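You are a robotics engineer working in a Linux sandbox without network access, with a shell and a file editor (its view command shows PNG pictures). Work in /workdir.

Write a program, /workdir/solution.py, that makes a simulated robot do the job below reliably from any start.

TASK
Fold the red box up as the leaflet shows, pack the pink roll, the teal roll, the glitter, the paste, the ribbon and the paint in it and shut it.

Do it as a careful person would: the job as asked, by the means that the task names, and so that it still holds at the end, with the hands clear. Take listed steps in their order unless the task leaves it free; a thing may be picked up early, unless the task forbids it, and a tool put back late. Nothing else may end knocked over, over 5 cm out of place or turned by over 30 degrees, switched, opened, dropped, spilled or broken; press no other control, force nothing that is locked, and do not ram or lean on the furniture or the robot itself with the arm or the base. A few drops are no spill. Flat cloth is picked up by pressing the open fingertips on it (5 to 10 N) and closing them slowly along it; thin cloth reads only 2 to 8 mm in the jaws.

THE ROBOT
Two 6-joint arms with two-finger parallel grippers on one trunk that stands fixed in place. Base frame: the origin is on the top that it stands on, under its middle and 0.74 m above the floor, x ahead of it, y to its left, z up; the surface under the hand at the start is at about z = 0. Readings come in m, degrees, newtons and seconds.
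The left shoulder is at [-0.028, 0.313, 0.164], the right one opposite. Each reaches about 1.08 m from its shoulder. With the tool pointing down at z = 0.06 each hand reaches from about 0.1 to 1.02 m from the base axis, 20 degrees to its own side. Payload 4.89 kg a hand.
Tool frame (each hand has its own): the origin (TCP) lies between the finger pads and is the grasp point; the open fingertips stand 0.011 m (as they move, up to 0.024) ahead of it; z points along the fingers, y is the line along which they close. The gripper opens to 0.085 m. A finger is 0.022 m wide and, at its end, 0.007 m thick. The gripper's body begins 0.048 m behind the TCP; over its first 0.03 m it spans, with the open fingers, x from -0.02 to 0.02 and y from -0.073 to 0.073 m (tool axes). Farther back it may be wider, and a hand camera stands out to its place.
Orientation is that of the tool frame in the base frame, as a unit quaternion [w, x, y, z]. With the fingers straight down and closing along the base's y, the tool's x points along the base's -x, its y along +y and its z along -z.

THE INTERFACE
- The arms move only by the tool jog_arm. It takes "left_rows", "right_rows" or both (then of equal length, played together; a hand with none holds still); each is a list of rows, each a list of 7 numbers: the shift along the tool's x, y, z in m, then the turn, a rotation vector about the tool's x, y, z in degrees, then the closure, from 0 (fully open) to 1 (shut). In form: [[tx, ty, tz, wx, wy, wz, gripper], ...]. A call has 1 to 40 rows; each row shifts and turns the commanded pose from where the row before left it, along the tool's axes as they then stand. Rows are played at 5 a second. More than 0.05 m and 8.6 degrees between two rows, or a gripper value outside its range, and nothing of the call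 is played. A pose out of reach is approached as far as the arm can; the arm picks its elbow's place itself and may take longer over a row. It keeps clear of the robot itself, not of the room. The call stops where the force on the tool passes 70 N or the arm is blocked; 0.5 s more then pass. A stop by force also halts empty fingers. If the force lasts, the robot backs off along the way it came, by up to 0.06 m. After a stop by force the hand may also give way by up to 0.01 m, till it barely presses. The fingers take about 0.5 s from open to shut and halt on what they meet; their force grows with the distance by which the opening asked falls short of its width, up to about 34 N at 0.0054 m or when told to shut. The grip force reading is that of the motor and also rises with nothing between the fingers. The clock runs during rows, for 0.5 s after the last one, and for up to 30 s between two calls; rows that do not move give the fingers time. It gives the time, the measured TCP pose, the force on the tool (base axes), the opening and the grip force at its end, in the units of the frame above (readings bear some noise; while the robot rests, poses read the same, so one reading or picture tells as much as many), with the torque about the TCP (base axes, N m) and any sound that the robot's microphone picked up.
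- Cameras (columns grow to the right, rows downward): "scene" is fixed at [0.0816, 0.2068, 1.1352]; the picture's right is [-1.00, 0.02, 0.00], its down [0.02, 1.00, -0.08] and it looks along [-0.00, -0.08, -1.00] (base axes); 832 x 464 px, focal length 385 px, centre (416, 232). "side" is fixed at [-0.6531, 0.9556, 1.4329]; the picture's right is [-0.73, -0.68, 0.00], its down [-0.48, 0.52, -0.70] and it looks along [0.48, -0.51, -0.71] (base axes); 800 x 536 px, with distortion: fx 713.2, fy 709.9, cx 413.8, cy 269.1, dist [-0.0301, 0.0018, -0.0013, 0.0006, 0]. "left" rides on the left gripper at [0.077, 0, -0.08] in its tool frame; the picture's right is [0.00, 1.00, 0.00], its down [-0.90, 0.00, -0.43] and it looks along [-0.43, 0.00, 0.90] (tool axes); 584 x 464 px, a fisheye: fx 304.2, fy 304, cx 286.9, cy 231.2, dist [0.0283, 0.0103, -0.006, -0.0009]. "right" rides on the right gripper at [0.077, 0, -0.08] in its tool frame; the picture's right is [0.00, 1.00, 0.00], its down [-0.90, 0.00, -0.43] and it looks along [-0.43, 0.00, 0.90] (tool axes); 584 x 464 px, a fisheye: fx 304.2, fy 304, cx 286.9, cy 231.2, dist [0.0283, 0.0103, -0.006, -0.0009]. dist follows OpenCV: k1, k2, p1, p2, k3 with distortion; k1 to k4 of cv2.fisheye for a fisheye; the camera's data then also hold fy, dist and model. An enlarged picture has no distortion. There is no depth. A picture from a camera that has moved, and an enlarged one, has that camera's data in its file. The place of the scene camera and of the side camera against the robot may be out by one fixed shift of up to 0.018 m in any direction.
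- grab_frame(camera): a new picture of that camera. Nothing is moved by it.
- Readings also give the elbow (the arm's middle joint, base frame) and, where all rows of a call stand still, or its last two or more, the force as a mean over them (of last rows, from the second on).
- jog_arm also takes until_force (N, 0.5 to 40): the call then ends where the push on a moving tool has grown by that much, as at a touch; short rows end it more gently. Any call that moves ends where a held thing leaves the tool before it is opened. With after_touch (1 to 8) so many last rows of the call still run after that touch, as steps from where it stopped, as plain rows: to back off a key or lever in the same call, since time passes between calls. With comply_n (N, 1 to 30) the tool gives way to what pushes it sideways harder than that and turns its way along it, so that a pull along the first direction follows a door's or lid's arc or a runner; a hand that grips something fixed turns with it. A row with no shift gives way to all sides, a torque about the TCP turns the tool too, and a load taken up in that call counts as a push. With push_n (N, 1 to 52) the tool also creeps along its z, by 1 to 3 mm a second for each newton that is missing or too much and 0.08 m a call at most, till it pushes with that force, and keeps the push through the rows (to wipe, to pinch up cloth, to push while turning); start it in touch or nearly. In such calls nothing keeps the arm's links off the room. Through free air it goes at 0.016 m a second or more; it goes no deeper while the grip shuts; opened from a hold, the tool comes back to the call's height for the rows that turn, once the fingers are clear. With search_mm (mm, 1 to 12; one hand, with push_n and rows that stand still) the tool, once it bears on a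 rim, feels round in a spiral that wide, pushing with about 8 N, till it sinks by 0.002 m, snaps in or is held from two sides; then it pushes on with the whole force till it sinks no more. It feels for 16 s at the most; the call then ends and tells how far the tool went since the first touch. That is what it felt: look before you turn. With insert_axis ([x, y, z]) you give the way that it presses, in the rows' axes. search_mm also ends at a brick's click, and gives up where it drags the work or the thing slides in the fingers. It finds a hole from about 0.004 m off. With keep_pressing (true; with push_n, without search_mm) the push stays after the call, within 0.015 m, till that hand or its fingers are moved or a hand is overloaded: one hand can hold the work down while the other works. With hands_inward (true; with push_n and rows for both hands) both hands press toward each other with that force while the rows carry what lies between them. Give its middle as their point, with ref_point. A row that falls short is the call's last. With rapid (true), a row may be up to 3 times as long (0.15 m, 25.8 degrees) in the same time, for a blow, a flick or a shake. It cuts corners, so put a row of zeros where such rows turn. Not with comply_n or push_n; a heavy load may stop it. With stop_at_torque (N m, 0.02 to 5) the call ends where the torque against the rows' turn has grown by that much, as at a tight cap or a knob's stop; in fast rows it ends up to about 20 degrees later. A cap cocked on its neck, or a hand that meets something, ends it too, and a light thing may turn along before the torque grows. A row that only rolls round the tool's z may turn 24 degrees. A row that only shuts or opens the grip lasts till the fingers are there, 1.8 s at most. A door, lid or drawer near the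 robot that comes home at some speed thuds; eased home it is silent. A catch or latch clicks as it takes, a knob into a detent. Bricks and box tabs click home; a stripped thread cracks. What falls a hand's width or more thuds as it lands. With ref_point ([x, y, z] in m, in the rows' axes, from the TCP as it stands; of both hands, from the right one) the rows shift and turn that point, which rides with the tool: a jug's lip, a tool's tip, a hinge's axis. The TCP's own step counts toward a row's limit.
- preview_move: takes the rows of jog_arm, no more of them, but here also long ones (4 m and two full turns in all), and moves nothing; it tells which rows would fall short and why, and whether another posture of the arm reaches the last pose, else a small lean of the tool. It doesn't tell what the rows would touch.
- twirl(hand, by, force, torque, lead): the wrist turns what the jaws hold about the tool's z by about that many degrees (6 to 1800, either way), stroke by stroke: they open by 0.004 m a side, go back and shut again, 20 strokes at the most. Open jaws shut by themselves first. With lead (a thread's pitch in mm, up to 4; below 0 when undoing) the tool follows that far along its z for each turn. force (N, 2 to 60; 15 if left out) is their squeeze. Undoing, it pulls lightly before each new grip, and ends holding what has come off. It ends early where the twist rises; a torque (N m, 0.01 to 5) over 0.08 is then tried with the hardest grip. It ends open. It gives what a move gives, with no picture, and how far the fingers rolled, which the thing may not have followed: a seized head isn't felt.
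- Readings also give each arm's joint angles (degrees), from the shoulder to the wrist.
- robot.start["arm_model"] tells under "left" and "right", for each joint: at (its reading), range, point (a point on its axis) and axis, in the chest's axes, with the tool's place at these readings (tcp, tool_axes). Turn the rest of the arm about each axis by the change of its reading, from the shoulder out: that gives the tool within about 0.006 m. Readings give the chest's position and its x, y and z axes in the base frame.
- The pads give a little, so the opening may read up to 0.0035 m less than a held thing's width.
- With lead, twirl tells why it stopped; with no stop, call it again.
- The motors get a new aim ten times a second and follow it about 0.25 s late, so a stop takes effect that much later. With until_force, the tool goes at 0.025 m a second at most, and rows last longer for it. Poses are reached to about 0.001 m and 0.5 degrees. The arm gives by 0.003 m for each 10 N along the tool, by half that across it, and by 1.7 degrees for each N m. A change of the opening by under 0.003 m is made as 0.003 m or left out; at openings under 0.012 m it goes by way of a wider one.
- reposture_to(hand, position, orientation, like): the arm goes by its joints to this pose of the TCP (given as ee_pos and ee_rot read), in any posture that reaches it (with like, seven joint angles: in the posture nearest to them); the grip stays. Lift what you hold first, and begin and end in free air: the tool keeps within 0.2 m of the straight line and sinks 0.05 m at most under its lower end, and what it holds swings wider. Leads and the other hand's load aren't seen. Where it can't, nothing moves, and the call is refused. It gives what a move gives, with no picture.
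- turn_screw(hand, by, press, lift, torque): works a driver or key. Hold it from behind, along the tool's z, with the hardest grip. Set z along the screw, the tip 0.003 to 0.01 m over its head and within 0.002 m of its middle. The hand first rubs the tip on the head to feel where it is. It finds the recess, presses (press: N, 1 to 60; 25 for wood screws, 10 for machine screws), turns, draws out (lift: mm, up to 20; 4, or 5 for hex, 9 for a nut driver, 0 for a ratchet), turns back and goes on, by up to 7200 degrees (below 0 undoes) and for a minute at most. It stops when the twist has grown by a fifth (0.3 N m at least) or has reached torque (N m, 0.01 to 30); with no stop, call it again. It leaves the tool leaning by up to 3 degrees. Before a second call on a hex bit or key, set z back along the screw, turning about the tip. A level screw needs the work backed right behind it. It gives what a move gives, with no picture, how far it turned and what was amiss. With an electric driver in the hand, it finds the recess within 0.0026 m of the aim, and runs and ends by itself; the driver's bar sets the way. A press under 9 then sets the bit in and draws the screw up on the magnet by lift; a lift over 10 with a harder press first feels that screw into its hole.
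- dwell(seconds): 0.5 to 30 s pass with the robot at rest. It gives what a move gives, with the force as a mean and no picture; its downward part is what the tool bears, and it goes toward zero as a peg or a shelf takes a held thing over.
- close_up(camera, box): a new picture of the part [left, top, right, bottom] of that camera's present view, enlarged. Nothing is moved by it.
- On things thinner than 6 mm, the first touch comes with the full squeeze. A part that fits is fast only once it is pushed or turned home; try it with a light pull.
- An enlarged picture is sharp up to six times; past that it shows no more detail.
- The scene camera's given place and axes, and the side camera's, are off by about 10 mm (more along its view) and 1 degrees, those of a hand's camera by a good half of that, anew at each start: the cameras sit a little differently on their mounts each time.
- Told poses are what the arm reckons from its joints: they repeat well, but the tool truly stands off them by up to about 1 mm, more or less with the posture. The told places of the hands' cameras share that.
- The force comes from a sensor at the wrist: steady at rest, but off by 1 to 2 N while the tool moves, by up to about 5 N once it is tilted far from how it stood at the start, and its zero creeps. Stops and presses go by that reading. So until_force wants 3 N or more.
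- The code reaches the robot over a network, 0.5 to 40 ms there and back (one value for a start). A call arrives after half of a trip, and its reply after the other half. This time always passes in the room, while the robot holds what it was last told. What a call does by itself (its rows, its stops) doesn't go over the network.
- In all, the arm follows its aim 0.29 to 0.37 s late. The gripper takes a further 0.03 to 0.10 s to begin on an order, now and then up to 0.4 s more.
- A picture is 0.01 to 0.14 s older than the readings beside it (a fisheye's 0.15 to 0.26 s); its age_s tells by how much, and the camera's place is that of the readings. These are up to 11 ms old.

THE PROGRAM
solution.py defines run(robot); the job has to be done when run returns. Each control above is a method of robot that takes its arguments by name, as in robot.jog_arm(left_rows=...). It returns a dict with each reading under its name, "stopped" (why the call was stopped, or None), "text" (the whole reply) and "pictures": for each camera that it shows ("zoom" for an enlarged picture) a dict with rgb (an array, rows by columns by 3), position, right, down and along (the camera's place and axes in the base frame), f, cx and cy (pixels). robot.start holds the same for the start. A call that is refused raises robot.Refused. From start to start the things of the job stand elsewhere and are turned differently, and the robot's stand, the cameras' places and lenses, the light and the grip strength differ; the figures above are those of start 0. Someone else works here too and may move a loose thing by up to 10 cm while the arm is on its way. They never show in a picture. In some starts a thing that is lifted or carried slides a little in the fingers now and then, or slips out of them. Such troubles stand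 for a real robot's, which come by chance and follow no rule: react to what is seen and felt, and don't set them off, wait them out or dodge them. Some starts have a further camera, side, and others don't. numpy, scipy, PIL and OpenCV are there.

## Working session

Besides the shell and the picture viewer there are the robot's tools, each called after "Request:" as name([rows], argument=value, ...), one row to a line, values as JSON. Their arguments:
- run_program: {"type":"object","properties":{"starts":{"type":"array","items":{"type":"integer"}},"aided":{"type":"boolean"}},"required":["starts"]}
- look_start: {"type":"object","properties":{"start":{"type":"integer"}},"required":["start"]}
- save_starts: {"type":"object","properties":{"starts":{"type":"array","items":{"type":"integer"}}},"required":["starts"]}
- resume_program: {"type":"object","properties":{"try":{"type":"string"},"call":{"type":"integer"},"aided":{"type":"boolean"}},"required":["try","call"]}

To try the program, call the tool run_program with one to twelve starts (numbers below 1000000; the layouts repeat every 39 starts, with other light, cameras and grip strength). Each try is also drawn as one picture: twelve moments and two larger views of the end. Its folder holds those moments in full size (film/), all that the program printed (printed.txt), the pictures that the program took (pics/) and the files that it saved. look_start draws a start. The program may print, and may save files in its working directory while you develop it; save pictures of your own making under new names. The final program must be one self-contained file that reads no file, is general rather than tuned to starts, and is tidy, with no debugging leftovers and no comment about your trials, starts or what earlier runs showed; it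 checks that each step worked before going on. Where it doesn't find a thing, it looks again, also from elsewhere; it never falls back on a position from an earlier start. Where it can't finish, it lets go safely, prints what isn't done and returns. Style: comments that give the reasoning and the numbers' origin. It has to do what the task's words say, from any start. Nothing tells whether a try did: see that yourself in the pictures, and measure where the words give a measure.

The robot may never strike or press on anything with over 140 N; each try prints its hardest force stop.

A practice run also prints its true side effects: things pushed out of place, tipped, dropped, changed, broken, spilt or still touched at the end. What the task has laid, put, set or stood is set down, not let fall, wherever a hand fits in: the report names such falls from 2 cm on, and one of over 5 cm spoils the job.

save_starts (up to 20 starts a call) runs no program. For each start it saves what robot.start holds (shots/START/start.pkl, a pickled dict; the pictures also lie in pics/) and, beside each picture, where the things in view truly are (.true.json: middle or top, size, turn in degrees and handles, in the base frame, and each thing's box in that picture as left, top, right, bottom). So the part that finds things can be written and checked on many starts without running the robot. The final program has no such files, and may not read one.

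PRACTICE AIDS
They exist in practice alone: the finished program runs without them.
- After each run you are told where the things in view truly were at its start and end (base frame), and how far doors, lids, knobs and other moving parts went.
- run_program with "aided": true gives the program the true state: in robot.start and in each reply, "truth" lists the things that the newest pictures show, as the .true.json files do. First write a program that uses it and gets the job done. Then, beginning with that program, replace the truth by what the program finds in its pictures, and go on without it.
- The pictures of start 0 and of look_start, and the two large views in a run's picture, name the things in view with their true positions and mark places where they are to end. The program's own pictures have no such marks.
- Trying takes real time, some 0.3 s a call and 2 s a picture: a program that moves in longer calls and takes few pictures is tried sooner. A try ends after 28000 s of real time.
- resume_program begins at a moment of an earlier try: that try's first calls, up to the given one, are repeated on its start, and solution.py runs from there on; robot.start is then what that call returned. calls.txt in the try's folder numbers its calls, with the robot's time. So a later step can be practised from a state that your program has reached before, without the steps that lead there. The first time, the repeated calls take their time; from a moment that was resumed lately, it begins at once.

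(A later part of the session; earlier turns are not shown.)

```bash
cd /workdir; cat > lg.sh <<'E'
#!/bin/sh
sed 's/ \(Rb\|Lb\|Lf\|Rf\|Ls\|Rs\)=[0-9]*\(\[[-0-9]*\]\)\?//g' | cut -c1-${1:-180}
E
chmod +x lg.sh; tail -22 runs/050_start16/log.txt | ./lg.sh; tail -12 runs/050_start18/log.txt | head -5 | ./lg.sh; echo; sed -n '/shut:/,$p' runs/050_start19/log.txt | ./lg.sh 200; echo;  sed -n '/shut:/,$p' runs/050_start14/log.txt | ./lg.sh 200
```

```text
#117 245s press:655 l(-69.3 11.9 23.5) F(-1.1 1.4 8.6) w9.2 | r(-66.2 -56.2 60.0) F(-2.2 -5.0 22.9) w0.0  
#118 246s press:662 l(-69.2 11.9 23.2) F(-0.4 1.0 7.5) w9.2 | r(-65.9 -56.1 59.6) F(-3.3 -6.0 30.9) w0.0  
#119 248s roll_front:845 l(-69.2 12.1 23.1) F(0.7 -0.2 0.4) w9.2 | r(-65.8 -56.0 59.6) F(-3.1 -5.6 30.5) w0.0  
#120 249s roll_front:847 l(-69.2 12.2 23.0) F(0.7 0.4 0.4) w9.2 | r(-65.9 -56.1 59.1) F(-1.8 -6.1 39.1) w0.0  
#121 251s roll_front:848 l(-69.6 12.7 70.0) F(-0.2 -0.3 -0.2) w25.2 | r(-64.6 -55.5 55.1) F(2.7 -3.3 28.9) w0.0 heard: click, click 
#122 253s roll_front:849 l(-69.8 12.4 106.2) F(0.7 0.0 -0.9) w25.2 | r(-66.8 -56.3 109.0) F(-0.2 -0.1 -0.5) w0.0  
  #124 LOOK roll_front:852 ok 272 0.00 268.2 52.2 -9.5 [268 50 -10] F=91[89] T=81[89] I=99[90]
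#125 257s bring:951 l(-66.5 12.7 106.1) F(0.6 0.1 -0.8) w25.2 | r(231.8 -278.2 127.7) F(-0.4 0.2 0.6) w30.0  
#126 259s take:885 l(-69.6 0.5 108.5) F(0.5 0.3 -0.1) w30.5 | r(231.7 -278.1 127.7) F(-0.5 0.2 0.5) w30.0  
  #127 LOOK take:886 ok 140 0.00 268.9 50.9 -9.3 [268 50 -10] F=90[89] T=81[89] I=99[90]
#128 262s take:888 l(-69.6 0.6 18.0) F(-0.2 -0.4 1.2) w9.5 | r(229.8 -277.8 127.7) F(-0.4 0.5 0.6) w30.0  
#129 263s carry:917 l(-78.1 8.8 18.0) F(0.5 0.1 -0.1) w9.5 | r(229.8 -277.9 127.7) F(-0.5 0.3 0.6) w30.0  
#130 265s carry:917 l(-78.4 0.7 17.7) F(0.8 0.2 0.6) w9.5 | r(231.8 -292.9 127.7) F(-0.7 0.5 0.5) w30.0  
#131 270s fold_pinched:929 l(-78.3 0.6 17.7) F(0.8 -0.1 0.3) w9.5 | r(225.3 -145.7 147.6) F(-1.5 0.6 -0.8) w30.0  
  #133 LOOK fold_pinched:930 BAD 40 0.11 262.0 62.0 -8.0 [253 64 -8] F=90[90] T=81[89] I=99[92] B=0
PRINT trying again: the box is not as it should be
#134 274s withdraw:602 l(-97.9 0.3 118.1) F(0.0 -0.1 -0.8) w19.9 | r(254.4 -178.1 162.0) F(-1.8 1.1 -1.4) w40.0  
PRINT trying again: there is no room for the arms
PRINT trying again: there is no room for the arms
PRINT trying again: there is no room for the arms
PRINT Not done: folding the right wing (it did not work in 4 tries), nor folding the left wing, folding the flap, packing the pink roll, packing the teal roll, packing the glitter,
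PRINT The hands could not be drawn back: there is no room for the arms
#123 252s take:888 l(-69.4 0.7 17.2) F(-0.4 0.7 0.1) w9.5 | r(210.5 -285.1 125.9) F(-0.3 0.2 0.5) w30.1  
#124 253s carry:917 l(-84.3 14.0 17.6) F(0.1 0.3 0.1) w9.5 | r(210.5 -285.1 125.9) F(-0.4 -0.1 0.4) w30.1  
#125 255s carry:917 l(-78.0 0.5 17.1) F(-1.0 0.7 1.3) w9.5 | r(230.2 -293.8 125.9) F(-0.1 0.4 0.3) w30.1  
#126 260s fold_pinched:929 l(-78.1 0.6 16.9) F(-1.3 0.9 1.5) w9.5 | r(224.7 -146.5 146.4) F(1.4 -0.4 1.3) w30.1  
  #128 LOOK fold_pinched:930 BAD 64 0.11 262.0 62.0 -8.0 [253 64 -8] F=90[90] T=81[88] I=99[93] B=0

#227 490s shut:975 l(-75.6 48.6 100.6) F(0.2 0.3 -0.4) w0.0 | r(243.7 -54.4 169.0) F(0.8 0.0 -0.3) w0.0  
  #229 LOOK shut:976 ok 250 0.06 263.8 59.9 -8.4 [263 61 -8] F=90[90] T=81[82] I=99[97] B=35[33] Lid=10[11] Fl=65[55] Rw=83[85] Lw=89[85]
#230 494s press:655 l(-74.5 48.8 53.1) F(-4.8 6.3 30.8) w0.0 | r(224.9 -30.0 144.7) F(1.7 0.7 1.0) w0.0  
#231 498s shut:980 l(-74.4 48.6 53.1) F(-4.2 5.4 30.6) w0.0 | r(32.1 -24.7 194.0) F(1.4 2.0 2.3) w0.0  
     #232 TRUE [263 61 -9] F=90 T=82 I=97 Lid=27 Fl=59 Rw=85
#233 501s shut:980 l(-74.3 48.5 53.1) F(-4.0 5.1 30.8) w0.0 | r(-37.7 -26.5 148.8) F(0.9 1.3 3.5) w0.0  
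     #234 TRUE [263 61 -9] F=90 T=82 I=97 Fl=77 Rw=85 Lw=85
#235 503s shut:980 l(-74.2 48.4 53.1) F(-3.3 5.2 30.9) w0.0 | r(-54.0 -29.5 117.3) F(1.7 0.9 4.0) w0.0  
     #236 TRUE [263 61 -9] F=90 T=82 I=97 Fl=89 Rw=86 Lw=86
#237 505s shut:980 l(-74.2 48.3 53.1) F(-3.3 4.4 30.4) w0.0 | r(-61.6 -30.3 91.5) F(1.5 1.3 2.0) w0.0  
     #238 TRUE [263 61 -9] F=90 T=82 I=97
#239 507s shut:980 l(-74.0 48.4 53.1) F(-3.3 4.0 30.3) w0.0 | r(-68.3 -31.5 61.7) F(1.8 1.3 1.5) w0.0  
     #240 TRUE [263 61 -9] F=90 T=82 I=97
#241 512s shut:985 l(-73.9 48.2 53.0) F(-2.3 4.2 29.8) w0.0 | r(-51.8 -31.6 53.8) F(1.7 1.2 1.3) w0.0  
     #243 TRUE [263 60 -9] F=90 T=82 I=97
#244 516s shut:988 l(-73.8 48.1 53.0) F(-2.1 3.3 29.8) w0.0 | r(-51.8 -31.7 53.7) F(1.7 1.0 1.5) w0.0  
#245 518s shut:989 l(-76.3 49.3 104.3) F(-0.9 0.5 -0.3) w0.0 | r(-51.9 -31.4 109.8) F(1.6 1.1 0.2) w0.0  
#246 520s shut:990 l(-76.1 49.4 104.3) F(-0.8 0.1 -0.5) w0.0 | r(14.7 -91.6 147.3) F(2.4 1.2 1.2) w0.0  
#247 523s survey:582 l(13.8 -39.1 227.2) F(-1.2 0.5 -0.2) w85.0 | r(231.4 -291.1 217.3) F(1.3 0.9 0.9) w0.0  
  #248 LOOK survey:585 BAD 41 0.13 417.8 80.9 21.6 [263 60 -9] F=90 T=81[82] I=99 B=88 Lid=92[24] Fl=85[55] Rw=88[85] Lw=88[86]
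#249 528s survey:582 l(-13.6 -123.7 257.2) F(-0.5 1.3 0.3) w85.0 | r(231.4 -291.1 217.4) F(1.2 1.3 0.5) w0.0  
  #250 LOOK survey:585 BAD 33 0.19 427.8 80.9 19.6 [263 60 -9] F=90 T=81[82] I=99[97] B=88 Lid=92[24] Fl=85[55] Rw=88[85] Lw=88
#251 533s survey:582 l(-19.4 46.8 278.4) F(-0.7 -0.0 0.0) w85.0 | r(231.4 -291.0 217.4) F(1.4 0.8 0.6) w0.0  
  #252 LOOK survey:585 BAD 39 0.19 407.8 1.9 -34.4 [263 60 -9] F=90 T=81[82] I=99[97] B=88 Lid=92[24] Fl=85[55] Rw=88[85] Lw=88[86]
PRINT trying again: the box is not to be seen
#253 536s withdraw:602 l(-19.4 46.8 278.4) F(-0.5 0.2 -0.1) w85.0 | r(231.4 -291.0 217.4) F(1.5 1.0 0.5) w0.0  
#254 541s survey:582 l(13.5 -39.0 227.4) F(-1.1 -0.1 0.3) w85.0 | r(231.4 -291.1 217.4) F(1.4 0.9 0.6) w0.0  
  #255 LOOK survey:585 ok 150 0.04 263.7 61.8 -8.6 [263 60 -9] F=90 T=81[82] I=99 B=94 Lid=84[24] Fl=85[55] Rw=88[85] Lw=88[86]
PRINT The box is folded, packed and shut.

#228 488s shut:975 l(-77.0 48.2 100.4) F(-0.2 0.7 0.2) w0.0 | r(248.1 -50.6 162.6) F(-0.0 0.1 2.3) w0.0  
  #230 LOOK shut:976 ok 149 0.04 261.6 62.6 -7.8 [262 61 -7] F=90[90] T=81[77] I=99[102] B=29[34] Lid=21[9] Fl=40[53] Rw=81[85] Lw=81[85]
#231 492s press:655 l(-75.8 48.1 53.0) F(-4.7 3.9 26.9) w0.0 | r(224.2 -27.6 141.2) F(0.5 0.4 2.0) w0.0  
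#232 496s shut:980 l(-75.7 48.0 53.0) F(-4.2 3.6 27.5) w0.0 | r(30.2 -21.8 192.3) F(0.8 0.1 2.2) w0.0  
     #233 TRUE [262 61 -7] F=90 T=77 I=102 Lid=24 Fl=59 Rw=85
#234 499s shut:980 l(-75.5 48.0 53.0) F(-4.0 3.2 27.6) w0.0 | r(-39.3 -24.3 147.8) F(-0.4 0.5 3.1) w0.0  
     #235 TRUE [262 60 -7] F=90 T=77 I=102 Lid=44 Fl=76 Lw=85
#236 501s shut:980 l(-75.4 48.0 53.0) F(-3.6 3.0 27.7) w0.0 | r(-55.5 -27.0 116.3) F(-1.6 1.0 3.2) w0.0  
     #237 TRUE [262 60 -7] F=90 T=77 I=102 Lid=63 Fl=78 Lw=87
#238 503s shut:980 l(-75.4 47.9 53.0) F(-3.3 2.6 27.2) w0.0 | r(-63.6 -28.5 91.2) F(-3.3 1.3 3.1) w0.0  
     #239 TRUE [262 60 -7] F=90 T=77 I=102 Fl=89 Rw=87 Lw=87
#240 504s shut:980 l(-75.3 47.8 52.9) F(-3.1 2.6 27.2) w0.0 | r(-69.9 -29.5 60.8) F(-1.2 -0.8 1.7) w0.0  
     #241 TRUE [262 60 -7] F=90 T=78 I=101 Fl=94 Rw=87 Lw=87
#242 510s shut:985 l(-75.3 47.8 52.8) F(-2.3 1.8 26.3) w0.0 | r(-53.2 -29.5 54.8) F(-0.6 -1.1 5.9) w0.0  
     #244 TRUE [262 60 -7] F=90 T=80 I=100 Lid=93 Fl=85 Rw=88
#245 514s shut:988 l(-74.9 47.8 52.9) F(-1.9 2.3 26.4) w0.0 | r(-53.2 -29.5 54.7) F(-0.3 -1.4 5.4) w0.0  
#246 516s shut:989 l(-77.1 49.0 104.7) F(-0.2 0.5 0.2) w0.0 | r(-53.2 -29.8 108.4) F(-0.1 -0.1 0.9) w0.0  
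#247 517s shut:990 l(-77.0 48.9 104.7) F(-0.8 0.5 -0.1) w0.0 | r(13.4 -90.5 146.5) F(0.3 -0.2 0.7) w0.0  
#248 521s survey:582 l(14.5 -41.3 228.2) F(0.2 0.0 0.1) w85.0 | r(231.3 -291.2 217.0) F(0.2 -0.2 0.6) w0.0  
  #249 LOOK survey:585 BAD 154 0.11 256.6 68.6 -7.8 [263 60 -7] F=90 T=81[80] I=99 B=88[88] Lid=92[94] Fl=85[85] Rw=88[88] Lw=88
#250 525s survey:582 l(-14.6 -126.2 258.3) F(0.0 -0.3 -0.1) w85.0 | r(231.4 -291.3 217.0) F(0.3 -0.2 0.7) w0.0  
  #251 LOOK survey:585 ok 135 0.05 261.8 60.7 -8.1 [263 60 -7] F=90 T=81[80] I=99[100] B=98 Lid=83[94] Fl=85[85] Rw=88[88] Lw=88
#252 531s shut:975 l(-77.0 48.3 101.3) F(-0.7 0.6 0.6) w0.0 | r(-103.0 -53.0 63.3) F(-0.0 -0.7 0.9) w0.0  
  #254 LOOK shut:976 ok 150 0.07 262.2 59.3 -8.2 [263 60 -7] F=90[90] T=81[80] I=99[100] B=21 Lid=4 Fl=70[85] Rw=88[88] Lw=88
#255 539s press:655 l(-76.0 49.0 52.8) F(-4.5 6.3 27.9) w0.0 | r(261.4 -26.8 89.8) F(-0.3 0.4 2.3) w0.0  
#256 544s shut:980 l(-75.7 48.7 52.8) F(-4.1 5.0 27.1) w0.0 | r(30.6 -22.1 192.7) F(0.5 0.1 1.7) w0.0  
     #257 TRUE [263 59 -8] F=90 T=80 I=100 Lid=94 Fl=85 Lw=88
#258 547s shut:980 l(-75.7 48.6 52.8) F(-3.7 4.6 27.5) w0.0 | r(-39.2 -24.0 147.6) F(0.3 -0.1 1.7) w0.0  
     #259 TRUE [263 59 -8] F=90 T=80 I=100 Lid=94 Fl=85 Lw=88
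#260 549s shut:980 l(-75.5 48.5 52.8) F(-3.3 4.4 27.5) w0.0 | r(-55.1 -27.2 115.3) F(0.1 -0.3 1.4) w0.0  
     #261 TRUE [263 59 -8] F=90 T=80 I=100 Lid=94 Fl=85 Lw=88
#262 551s shut:980 l(-75.5 48.5 52.8) F(-3.2 4.5 27.6) w0.0 | r(-62.8 -29.2 90.9) F(0.3 -0.5 1.3) w0.0  
     #263 TRUE [263 59 -8] F=90 T=80 I=100 Fl=85 Lw=88
#264 552s shut:980 l(-75.6 48.1 52.8) F(-3.5 3.7 27.1) w0.0 | r(-69.5 -29.4 60.8) F(0.0 -0.3 1.6) w0.0  
     #265 TRUE [263 59 -8] F=90 T=80 I=100 Lid=94 Fl=85
#266 558s shut:985 l(-75.5 47.9 52.8) F(-3.0 3.8 27.0) w0.0 | r(-52.8 -29.6 54.5) F(-0.3 -1.2 6.5) w0.0  
     #268 TRUE [263 59 -8] F=90 T=80 I=100 Lid=94 Fl=85 Rw=88
#269 562s shut:988 l(-75.3 47.9 52.8) F(-2.2 3.2 26.8) w0.0 | r(-52.6 -29.7 54.4) F(-0.0 -1.3 6.2) w0.0  
#270 564s shut:989 l(-77.1 49.5 104.8) F(-0.5 0.6 0.2) w0.0 | r(-52.9 -29.5 108.5) F(-0.1 -0.2 1.0) w0.0  
#271 565s shut:990 l(-77.0 49.4 104.8) F(-0.4 0.8 -0.2) w0.0 | r(13.8 -89.7 146.8) F(0.4 0.2 1.0) w0.0  
#272 569s survey:582 l(13.4 -38.1 228.5) F(0.4 -0.6 -0.6) w85.0 | r(232.0 -286.8 216.1) F(0.0 -0.2 1.0) w0.0  
  #273 LOOK survey:585 BAD 146 0.10 257.2 70.3 -8.2 [263 59 -8] F=90 T=81[80] I=99 B=88[88] Lid=92[94] Fl=85[85] Rw=88[88] Lw=88
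#274 573s survey:582 l(-14.1 -123.0 258.4) F(0.0 -0.3 0.1) w85.0 | r(232.0 -286.7 216.1) F(-0.4 -0.2 1.1) w0.0  
  #275 LOOK survey:585 ok 146 0.04 262.7 59.6 -8.3 [263 59 -8] F=90 T=81[80] I=99[100] B=98 Lid=84[94] Fl=85[85] Rw=83[88] Lw=88
PRINT The box is folded, packed and shut.
```

View /workdir/runs/050_start14/film.png

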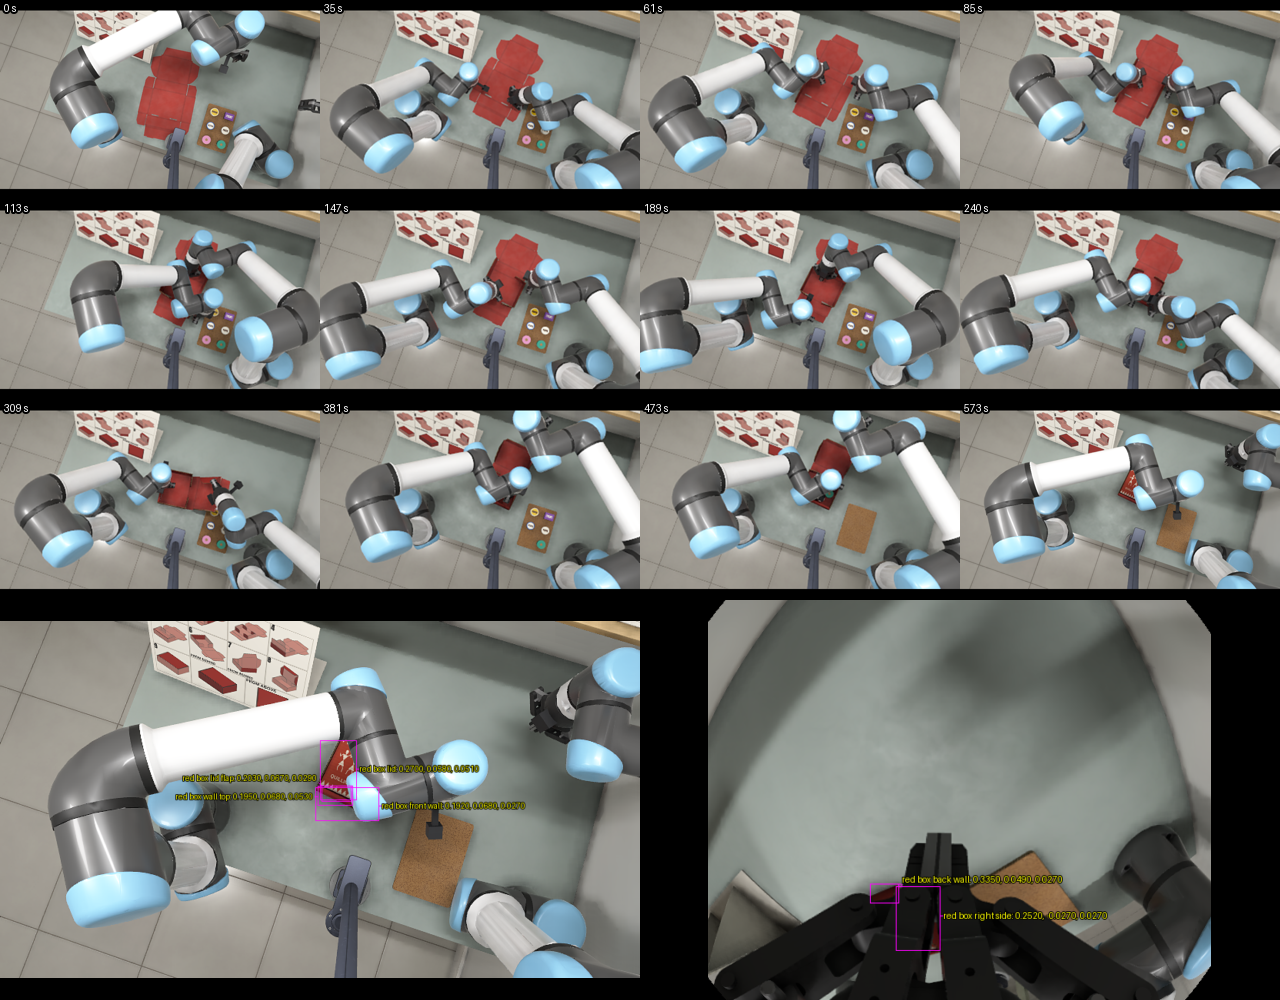

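```bash
cd /workdir && ls && wc -l p*.py
```

```text
__pycache__
at.sh
build.py
cam.py
chk.py
dev.py
devlog.py
dry.py
dry2.py
dry3.py
dry4.py
ed.py
env.py
geo.py
half2.py
kin.py
lg.sh
lib.py
log.txt
map.py
mont.py
mount1.pkl
obst.py
old_sol_030.py
p1_base.py
p2_arms.py
p3_tray.py
p4_lid.py
p5_goods.py
p6_run.py
pics
runs
s1.py
s2.py
s3.py
s4.py
s4b.py
s5.py
s6.py
s7.py
s8.py
s9.py
shots
solution.py
start0
steps.py
summ.py
t0.py
t1.py
t2.py
t3.py
t_geo.py
t_vis.py
te.py
tl.py
ts.py
tv.py
vis.py
wp.py
  285 p1_base.py
  184 p2_arms.py
  386 p3_tray.py
  137 p4_lid.py
  214 p5_goods.py
   37 p6_run.py
 1243 total
```

```bash
cd /workdir && cat p1_base.py
```

```text
import re
from typing import NamedTuple

import cv2
import numpy as np
from scipy.ndimage import map_coordinates
from scipy.optimize import least_squares
from scipy.spatial.transform import Rotation

X, Y, Z = np.eye(3)
HANDS = ('left', 'right')


class Trouble(Exception):
    """A step did not work and could not be put right."""


def vec(*a):
    return np.array(a, float)


def sin(deg):
    return np.sin(np.radians(deg))


def cos(deg):
    return np.cos(np.radians(deg))


def unit(a):
    return a / (np.linalg.norm(a, axis=-1, keepdims=True) + 1e-12)


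def turn(axis, deg):
    x, y, z = axis
    k = np.array([[0, -z, y], [z, 0, -x], [-y, x, 0]])
    return np.eye(3) + sin(deg) * k + (1 - cos(deg)) * k @ k


def azimuth(d):
    return np.degrees(np.arctan2(d[1], d[0]))


# ---------------------------------------------------------------- the card
# Flat blank in mm, measured in rectified pictures: u runs from the middle of
# the floor toward the lid, v to the left. The card is 3 thick and bends about
# its mid plane.
HALF = 1.5
FLOOR_U, FLOOR_V = 71.5, 86.4      # creases round the floor
WALL = 51.0                        # height of a wall above its crease
EAR_U = 68.3                       # creases of the ears
FRONT_REACH = 106.5                # front crease to the inner wall's cut edge


def mirrored(half):
    return half + [(u, -v) for u, v in half[::-1]]


def panels():
    """name: (parent, point of the crease, direction away from it, outline, its cut edges)"""
    out = {'floor': (None, None, None, mirrored([(-FLOOR_U, FLOOR_V), (FLOOR_U, FLOOR_V)]), ())}
    rim = FLOOR_V + WALL
    ear = [(EAR_U, 90), (127.7, 90), (127.7, 125.5), (107.7, 135.5), (EAR_U, 135.5)]
    wing = [(130, 82), (131.5, 90), (137, 99.5), (152, 112), (177, 125), (234, 125), (250.6, 82)]
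    for s, hand in zip((1, -1), HANDS):
        side = [(-EAR_U, FLOOR_V * s), (-EAR_U, rim * s), (EAR_U, rim * s), (EAR_U, FLOOR_V * s)]
        out[hand + ' side'] = ('floor', side[0], (0, s), side, (1,))
        for a, end in ((-1, ' front ear'), (1, ' back ear')):
            out[hand + end] = (hand + ' side', (EAR_U * a, 0), (a, 0),
                               [(u * a, v * s) for u, v in ear], (0, 1, 2, 3))
    for name, parent, near, far, cut in (
            ('front wall', 'floor', (-71.5, 86.5), (-122.5, 86.5), (0, 2)),
            ('wall top', 'front wall', (-122.5, 83.4), (-128.8, 83.4), ()),
            ('inner wall', 'wall top', (-128.8, 83.4), (-178.0, 80.8), (0, 1, 2)),
            ('back wall', 'floor', (71.5, 86.0), (122.5, 86.0), (0, 2)),
            ('lid', 'back wall', (122.5, 82.0), (255.4, 82.0), ()),
            ('flap', 'lid', (255.4, 77.0), (299.7, 66.0), (0, 1, 2))):
        out[name] = (parent, near, (np.sign(near[0]), 0), mirrored([near, far]), cut)
    for s, hand in zip((1, -1), HANDS):
        out[hand + ' wing'] = ('lid', (0, 82 * s), (0, s), [(u, v * s) for u, v in wing], range(6))
    return out


PANELS = panels()
NAMES = list(PANELS)
OUTLINES = [np.array(PANELS[name][3], float) for name in NAMES]


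def edge_samples():
    """Points every 5 mm along all outlines: place, outward normal, panel, whether the edge is cut."""
    rows = []
    for i, outline in enumerate(OUTLINES):
        for e, (a, b) in enumerate(zip(outline, np.roll(outline, -1, 0))):
            length = np.linalg.norm(b - a)
            normal = vec(b[1] - a[1], a[0] - b[0]) / length
            normal *= np.sign(normal @ (a - outline.mean(0)))
            count = max(1, int((length - 4) / 5))
            for t in (2 + (np.arange(count) + 0.5) * (length - 4) / count) / length:
                p = a + (b - a) * t
                if p[0] > -177.9 or not 27 < abs(p[1]) < 67:      # the two tabs stand out there
                    rows.append([*p, 0, *normal, 0, i, e in PANELS[NAMES[i]][4]])
    rows = np.array(rows)
    return rows[:, :3], rows[:, 3:6], rows[:, 6].astype(int), rows[:, 7] > 0


EDGE_AT, EDGE_OUT, EDGE_OF, EDGE_CUT = edge_samples()


def frames(shape):
    """Rotation and shift of each panel, from flat (u, v, 0) to the base frame.

    A shape holds x, y, yaw and each crease's angle; z and pitch (about the
    front wall's foot) are for when the box is held up."""
    yaw = turn(Z, shape['yaw'])
    rot = yaw @ turn(Y, -shape.get('pitch', 0))
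    middle = vec(shape['x'], shape['y'], shape.get('z', 0) + HALF)
    out = {'floor': (rot, middle + (yaw - rot) @ vec(-FLOOR_U - HALF, 0, -HALF))}
    for name, (parent, at, away, _, _) in PANELS.items():
        if parent:
            bend, at = turn((away[1], -away[0], 0), shape.get(name, 0)), vec(*at, 0)
            rot, shift = out[parent]
            out[name] = (rot @ bend, rot @ (at - bend @ at) + shift)
    return np.array([out[n][0] for n in NAMES]), np.array([out[n][1] for n in NAMES])


def place(frame, owner, points):
    return np.einsum('nij,nj->ni', frame[0][owner], points) + frame[1][owner]


def first_hit(frame, eye, points, skip, margin):
    """Share of the way from the eye to each point at which card is first met (inf for never)."""
    first = np.full(len(points), np.inf)
    for i, (rot, shift, outline) in enumerate(zip(*frame, OUTLINES)):
        e, p = (eye - shift) @ rot, (points - shift) @ rot
        t = (e[2] - np.sign(e[2]) * HALF) / (e[2] - p[:, 2] + 1e-9)
        q = (e[:2] + t[:, None] * (p[:, :2] - e[:2]))[:, None] - outline
        d = unit(np.roll(outline, -1, 0) - outline)
        side = d[:, 0] * q[..., 1] - d[:, 1] * q[..., 0]
        hit = ((side > -margin).all(1) | (side < margin).all(1)) & (t > 0) & (skip != i)
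        first[hit] = np.minimum(first, t)[hit]
    return first


# ---------------------------------------------------------------- seeing
class Camera:
    """What stays the same for a hand's camera: its colour cast and how it sits off its told place."""

    def __init__(self, picture):
        # The start picture shows mostly table and walls, which are near grey.
        rgb = picture['rgb'][::4, ::4].reshape(-1, 3).astype(np.float32)
        level = rgb.sum(1)
        self.gain = 150 / np.median(rgb[level > np.percentile(level, 55)], 0)
        self.mount = np.zeros(6)      # shift in mm and turn in degrees, in its own axes


class View:
    def __init__(self, picture, camera):
        self.lens, self.camera = picture, camera
        self.told = np.array(picture['position']) * 1000
        u, _, v = np.linalg.svd(np.array([picture[k] for k in ('right', 'down', 'along')]).T)
        self.axes = u @ v
        self.rgb = cv2.GaussianBlur(picture['rgb'].astype(np.float32), (0, 0), 0.7) * camera.gain
        self.red = self.rgb[..., 0] - self.rgb[..., 1]
        self.light = self.rgb[..., 0] + self.rgb[..., 1] + 10

    def eye(self):
        return self.told + self.axes @ self.camera.mount[:3]

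    def project(self, points):
        axes = self.axes @ Rotation.from_rotvec(self.camera.mount[3:], degrees=True).as_matrix()
        d, c = (points - self.eye()) @ axes, self.lens
        r = np.hypot(d[..., 0], d[..., 1]) + 1e-9
        t = np.minimum(np.arctan2(r, d[..., 2]), 1.4)
        scale = t * np.polyval([*c['dist'][::-1], 1], t * t) / r
        return np.stack([c['cx'] + c['f'] * d[..., 0] * scale, c['cy'] + c['fy'] * d[..., 1] * scale], -1)

    def inside(self, uv):
        return ((uv > 6) & (uv < vec(*self.red.shape[::-1]) - 7)).all(-1)

    @staticmethod
    def sample(image, uv):
        return map_coordinates(image, [uv[..., 1], uv[..., 0]], order=1, mode='nearest')

    def outline(self, shape):
        """Points where red should end in this view: panel, place in it, place in the room, way out."""
        frame, eye = frames(shape), self.eye()
        rot, middle = frame[0][EDGE_OF], place(frame, EDGE_OF, EDGE_AT)
        ray = unit(eye - middle)
        facing = (ray * rot[:, :, 2]).sum(1)
        outward = np.einsum('nij,nj->ni', rot, EDGE_OUT)
        across = unit(np.cross(np.cross(outward, rot[:, :, 2]), ray))
        across *= np.sign((across * outward).sum(1))[:, None]
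        # A cut edge is not red, so red ends at the face turned to us. A bent
        # crease is round and red, and shows only against the background.
        offset = np.where(EDGE_CUT[:, None], np.sign(facing)[:, None] * rot[:, :, 2], across) * HALF
        points = middle + offset
        keep = (abs(facing) > 0.2) & self.inside(self.project(points))
        keep &= np.where(EDGE_CUT, first_hit(frame, eye, points, EDGE_OF, 2) > 0.98,
                         np.isinf(first_hit(frame, eye, points + 3 * across, -1, 0.5)))
        local = EDGE_AT + np.einsum('nji,nj->ni', rot, offset)
        return EDGE_OF[keep], local[keep], points[keep], across[keep]

    def match(self, shape, reach):
        """Look across the expected outline, up to reach mm, for the nearest step from red to not red."""
        owner, local, points, across = self.outline(shape)
        uv = self.project(points)
        normal = self.project(points + across) - uv
        span = np.clip(reach * np.linalg.norm(normal, axis=1), 2.5, 30)
        normal = unit(normal)
        steps = np.arange(-span.max(initial=1) - 4, span.max(initial=1) + 4, 0.5)
        line = uv[:, None] + steps[None, :, None] * normal[:, None]
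        red, light = self.sample(self.red, line), self.sample(self.light, line)
        inner, outer = np.s_[:, :-11], np.s_[:, 11:]      # 2.5 px to either side
        half = (red[inner] + red[outer]) / 2
        before, after = red[:, 5:-6] - half, red[:, 6:-5] - half
        at = steps[5:-6] + 0.5 * before / np.maximum(before - after, 1e-6)
        # Card reads 0.45 or more in red / light, all else under 0.3; the black fingers are no edge.
        good = ((before > 0) & (after <= 0) & (red[inner] > 0.35 * light[inner])
                & (red[outer] < 0.27 * light[outer]) & (red[inner] - red[outer] > 20)
                & (light[outer] > 90) & (abs(at) < span[:, None]))
        best = np.argmin(np.where(good, abs(at), 1e9), 1)
        row = np.arange(len(best))
        hit = good[row, best]
        return owner[hit], local[hit], normal[hit], (uv + at[row, best][:, None] * normal)[hit]

    def clashes(self, shape):
        """For points 7 mm to either side of the outline: whether their colour speaks against this shape."""
        frame, eye = frames(shape), self.eye()
        points = np.vstack([place(frame, EDGE_OF, EDGE_AT + side * EDGE_OUT) for side in (-7, 7)])
        points = points[self.inside(self.project(points))]
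        red, light = (self.sample(image, self.project(points)) for image in (self.red, self.light))
        card = np.isfinite(first_hit(frame, eye, points, -1, -3)) & (light > 90)
        bare = np.isinf(first_hit(frame, eye, points, -1, 4)) & (light > 90)
        return np.r_[(red < 0.15 * light)[card] & (light > 200)[card], (red > 0.35 * light)[bare]]

    def rims(self, shape, panel):
        """Score for a panel that stands before red: its cut edge should show there as a line that is not red."""
        frame, eye = frames(shape), self.eye()
        pick = EDGE_CUT & (EDGE_OF == NAMES.index(panel))
        rot, points = frame[0][NAMES.index(panel)], place(frame, EDGE_OF[pick], EDGE_AT[pick])
        seen = ((unit(eye - points) * (EDGE_OUT[pick] @ rot.T)).sum(1) > 0.4) & self.inside(self.project(points))
        points = points[seen & (first_hit(frame, eye, points, EDGE_OF[pick], 1) > 0.98)]
        uv = self.project(points[:, None] + vec(-6, -1.5, 0, 1.5, 6)[:, None] * rot[:, 2])
        red = self.sample(self.red, uv) > 0.33 * self.sample(self.light, uv)
        return (red[:, 0] & red[:, 4] & ~red[:, 2]).sum() - red.all(1).sum()

    def misses(self, frame, matched):
        owner, local, normal, uv = matched
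        return ((self.project(place(frame, owner, local)) - uv) * normal).sum(1)


def fit(views, shape, spread, calibrate=(), reaches=(8, 4, 2.5, 2)):
    """Adjust the entries of shape named in spread (their uncertainty), and the given cameras' mounts.

    Returns the new shape and, for each panel, how many outline points agree with it."""
    shape, names = dict(shape), list(spread)
    prior = np.r_[[shape.get(n, 0) for n in names], np.zeros(6 * len(calibrate))]
    # A hand's camera is told to about 5 mm (more along its view) and 0.6 degrees; an edge is found to half a pixel.
    sigma = np.r_[list(spread.values()), [5, 5, 10, 0.6, 0.6, 0.6] * len(calibrate)]
    x = np.concatenate([prior[:len(names)]] + [c.mount for c in calibrate])

    def apply(x):
        shape.update(zip(names, x))
        for camera, mount in zip(calibrate, x[len(names):].reshape(-1, 6)):
            camera.mount = mount.copy()
        return frames(shape)

    def residuals(x):
        frame = apply(x)
        miss = np.concatenate([v.misses(frame, m) for v, m in zip(views, matches)]) / slack
        return np.r_[slack * np.sign(miss) * np.sqrt(np.log1p(miss ** 2)), 0.5 * (x - prior) / sigma]      # Cauchy loss

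    for reach in reaches:
        apply(x)
        matches, slack = [v.match(shape, reach) for v in views], max(0.5, reach / 4)
        x = least_squares(residuals, x, x_scale=sigma, max_nfev=8).x
    frame = apply(x)
    agree = np.concatenate([m[0][abs(v.misses(frame, m)) < 1.5] for v, m in zip(views, matches)])
    return shape, dict(zip(NAMES, np.bincount(agree, minlength=len(NAMES))))


def scan(views, shape, name, values):
    """The shape with the value of one crease that the pictures bear out best."""
    return max(({**shape, name: a} for a in values),
               key=lambda s: sum(len(v.match(s, 4)[0]) - v.clashes(s).sum() + 2 * v.rims(s, name) for v in views))
```

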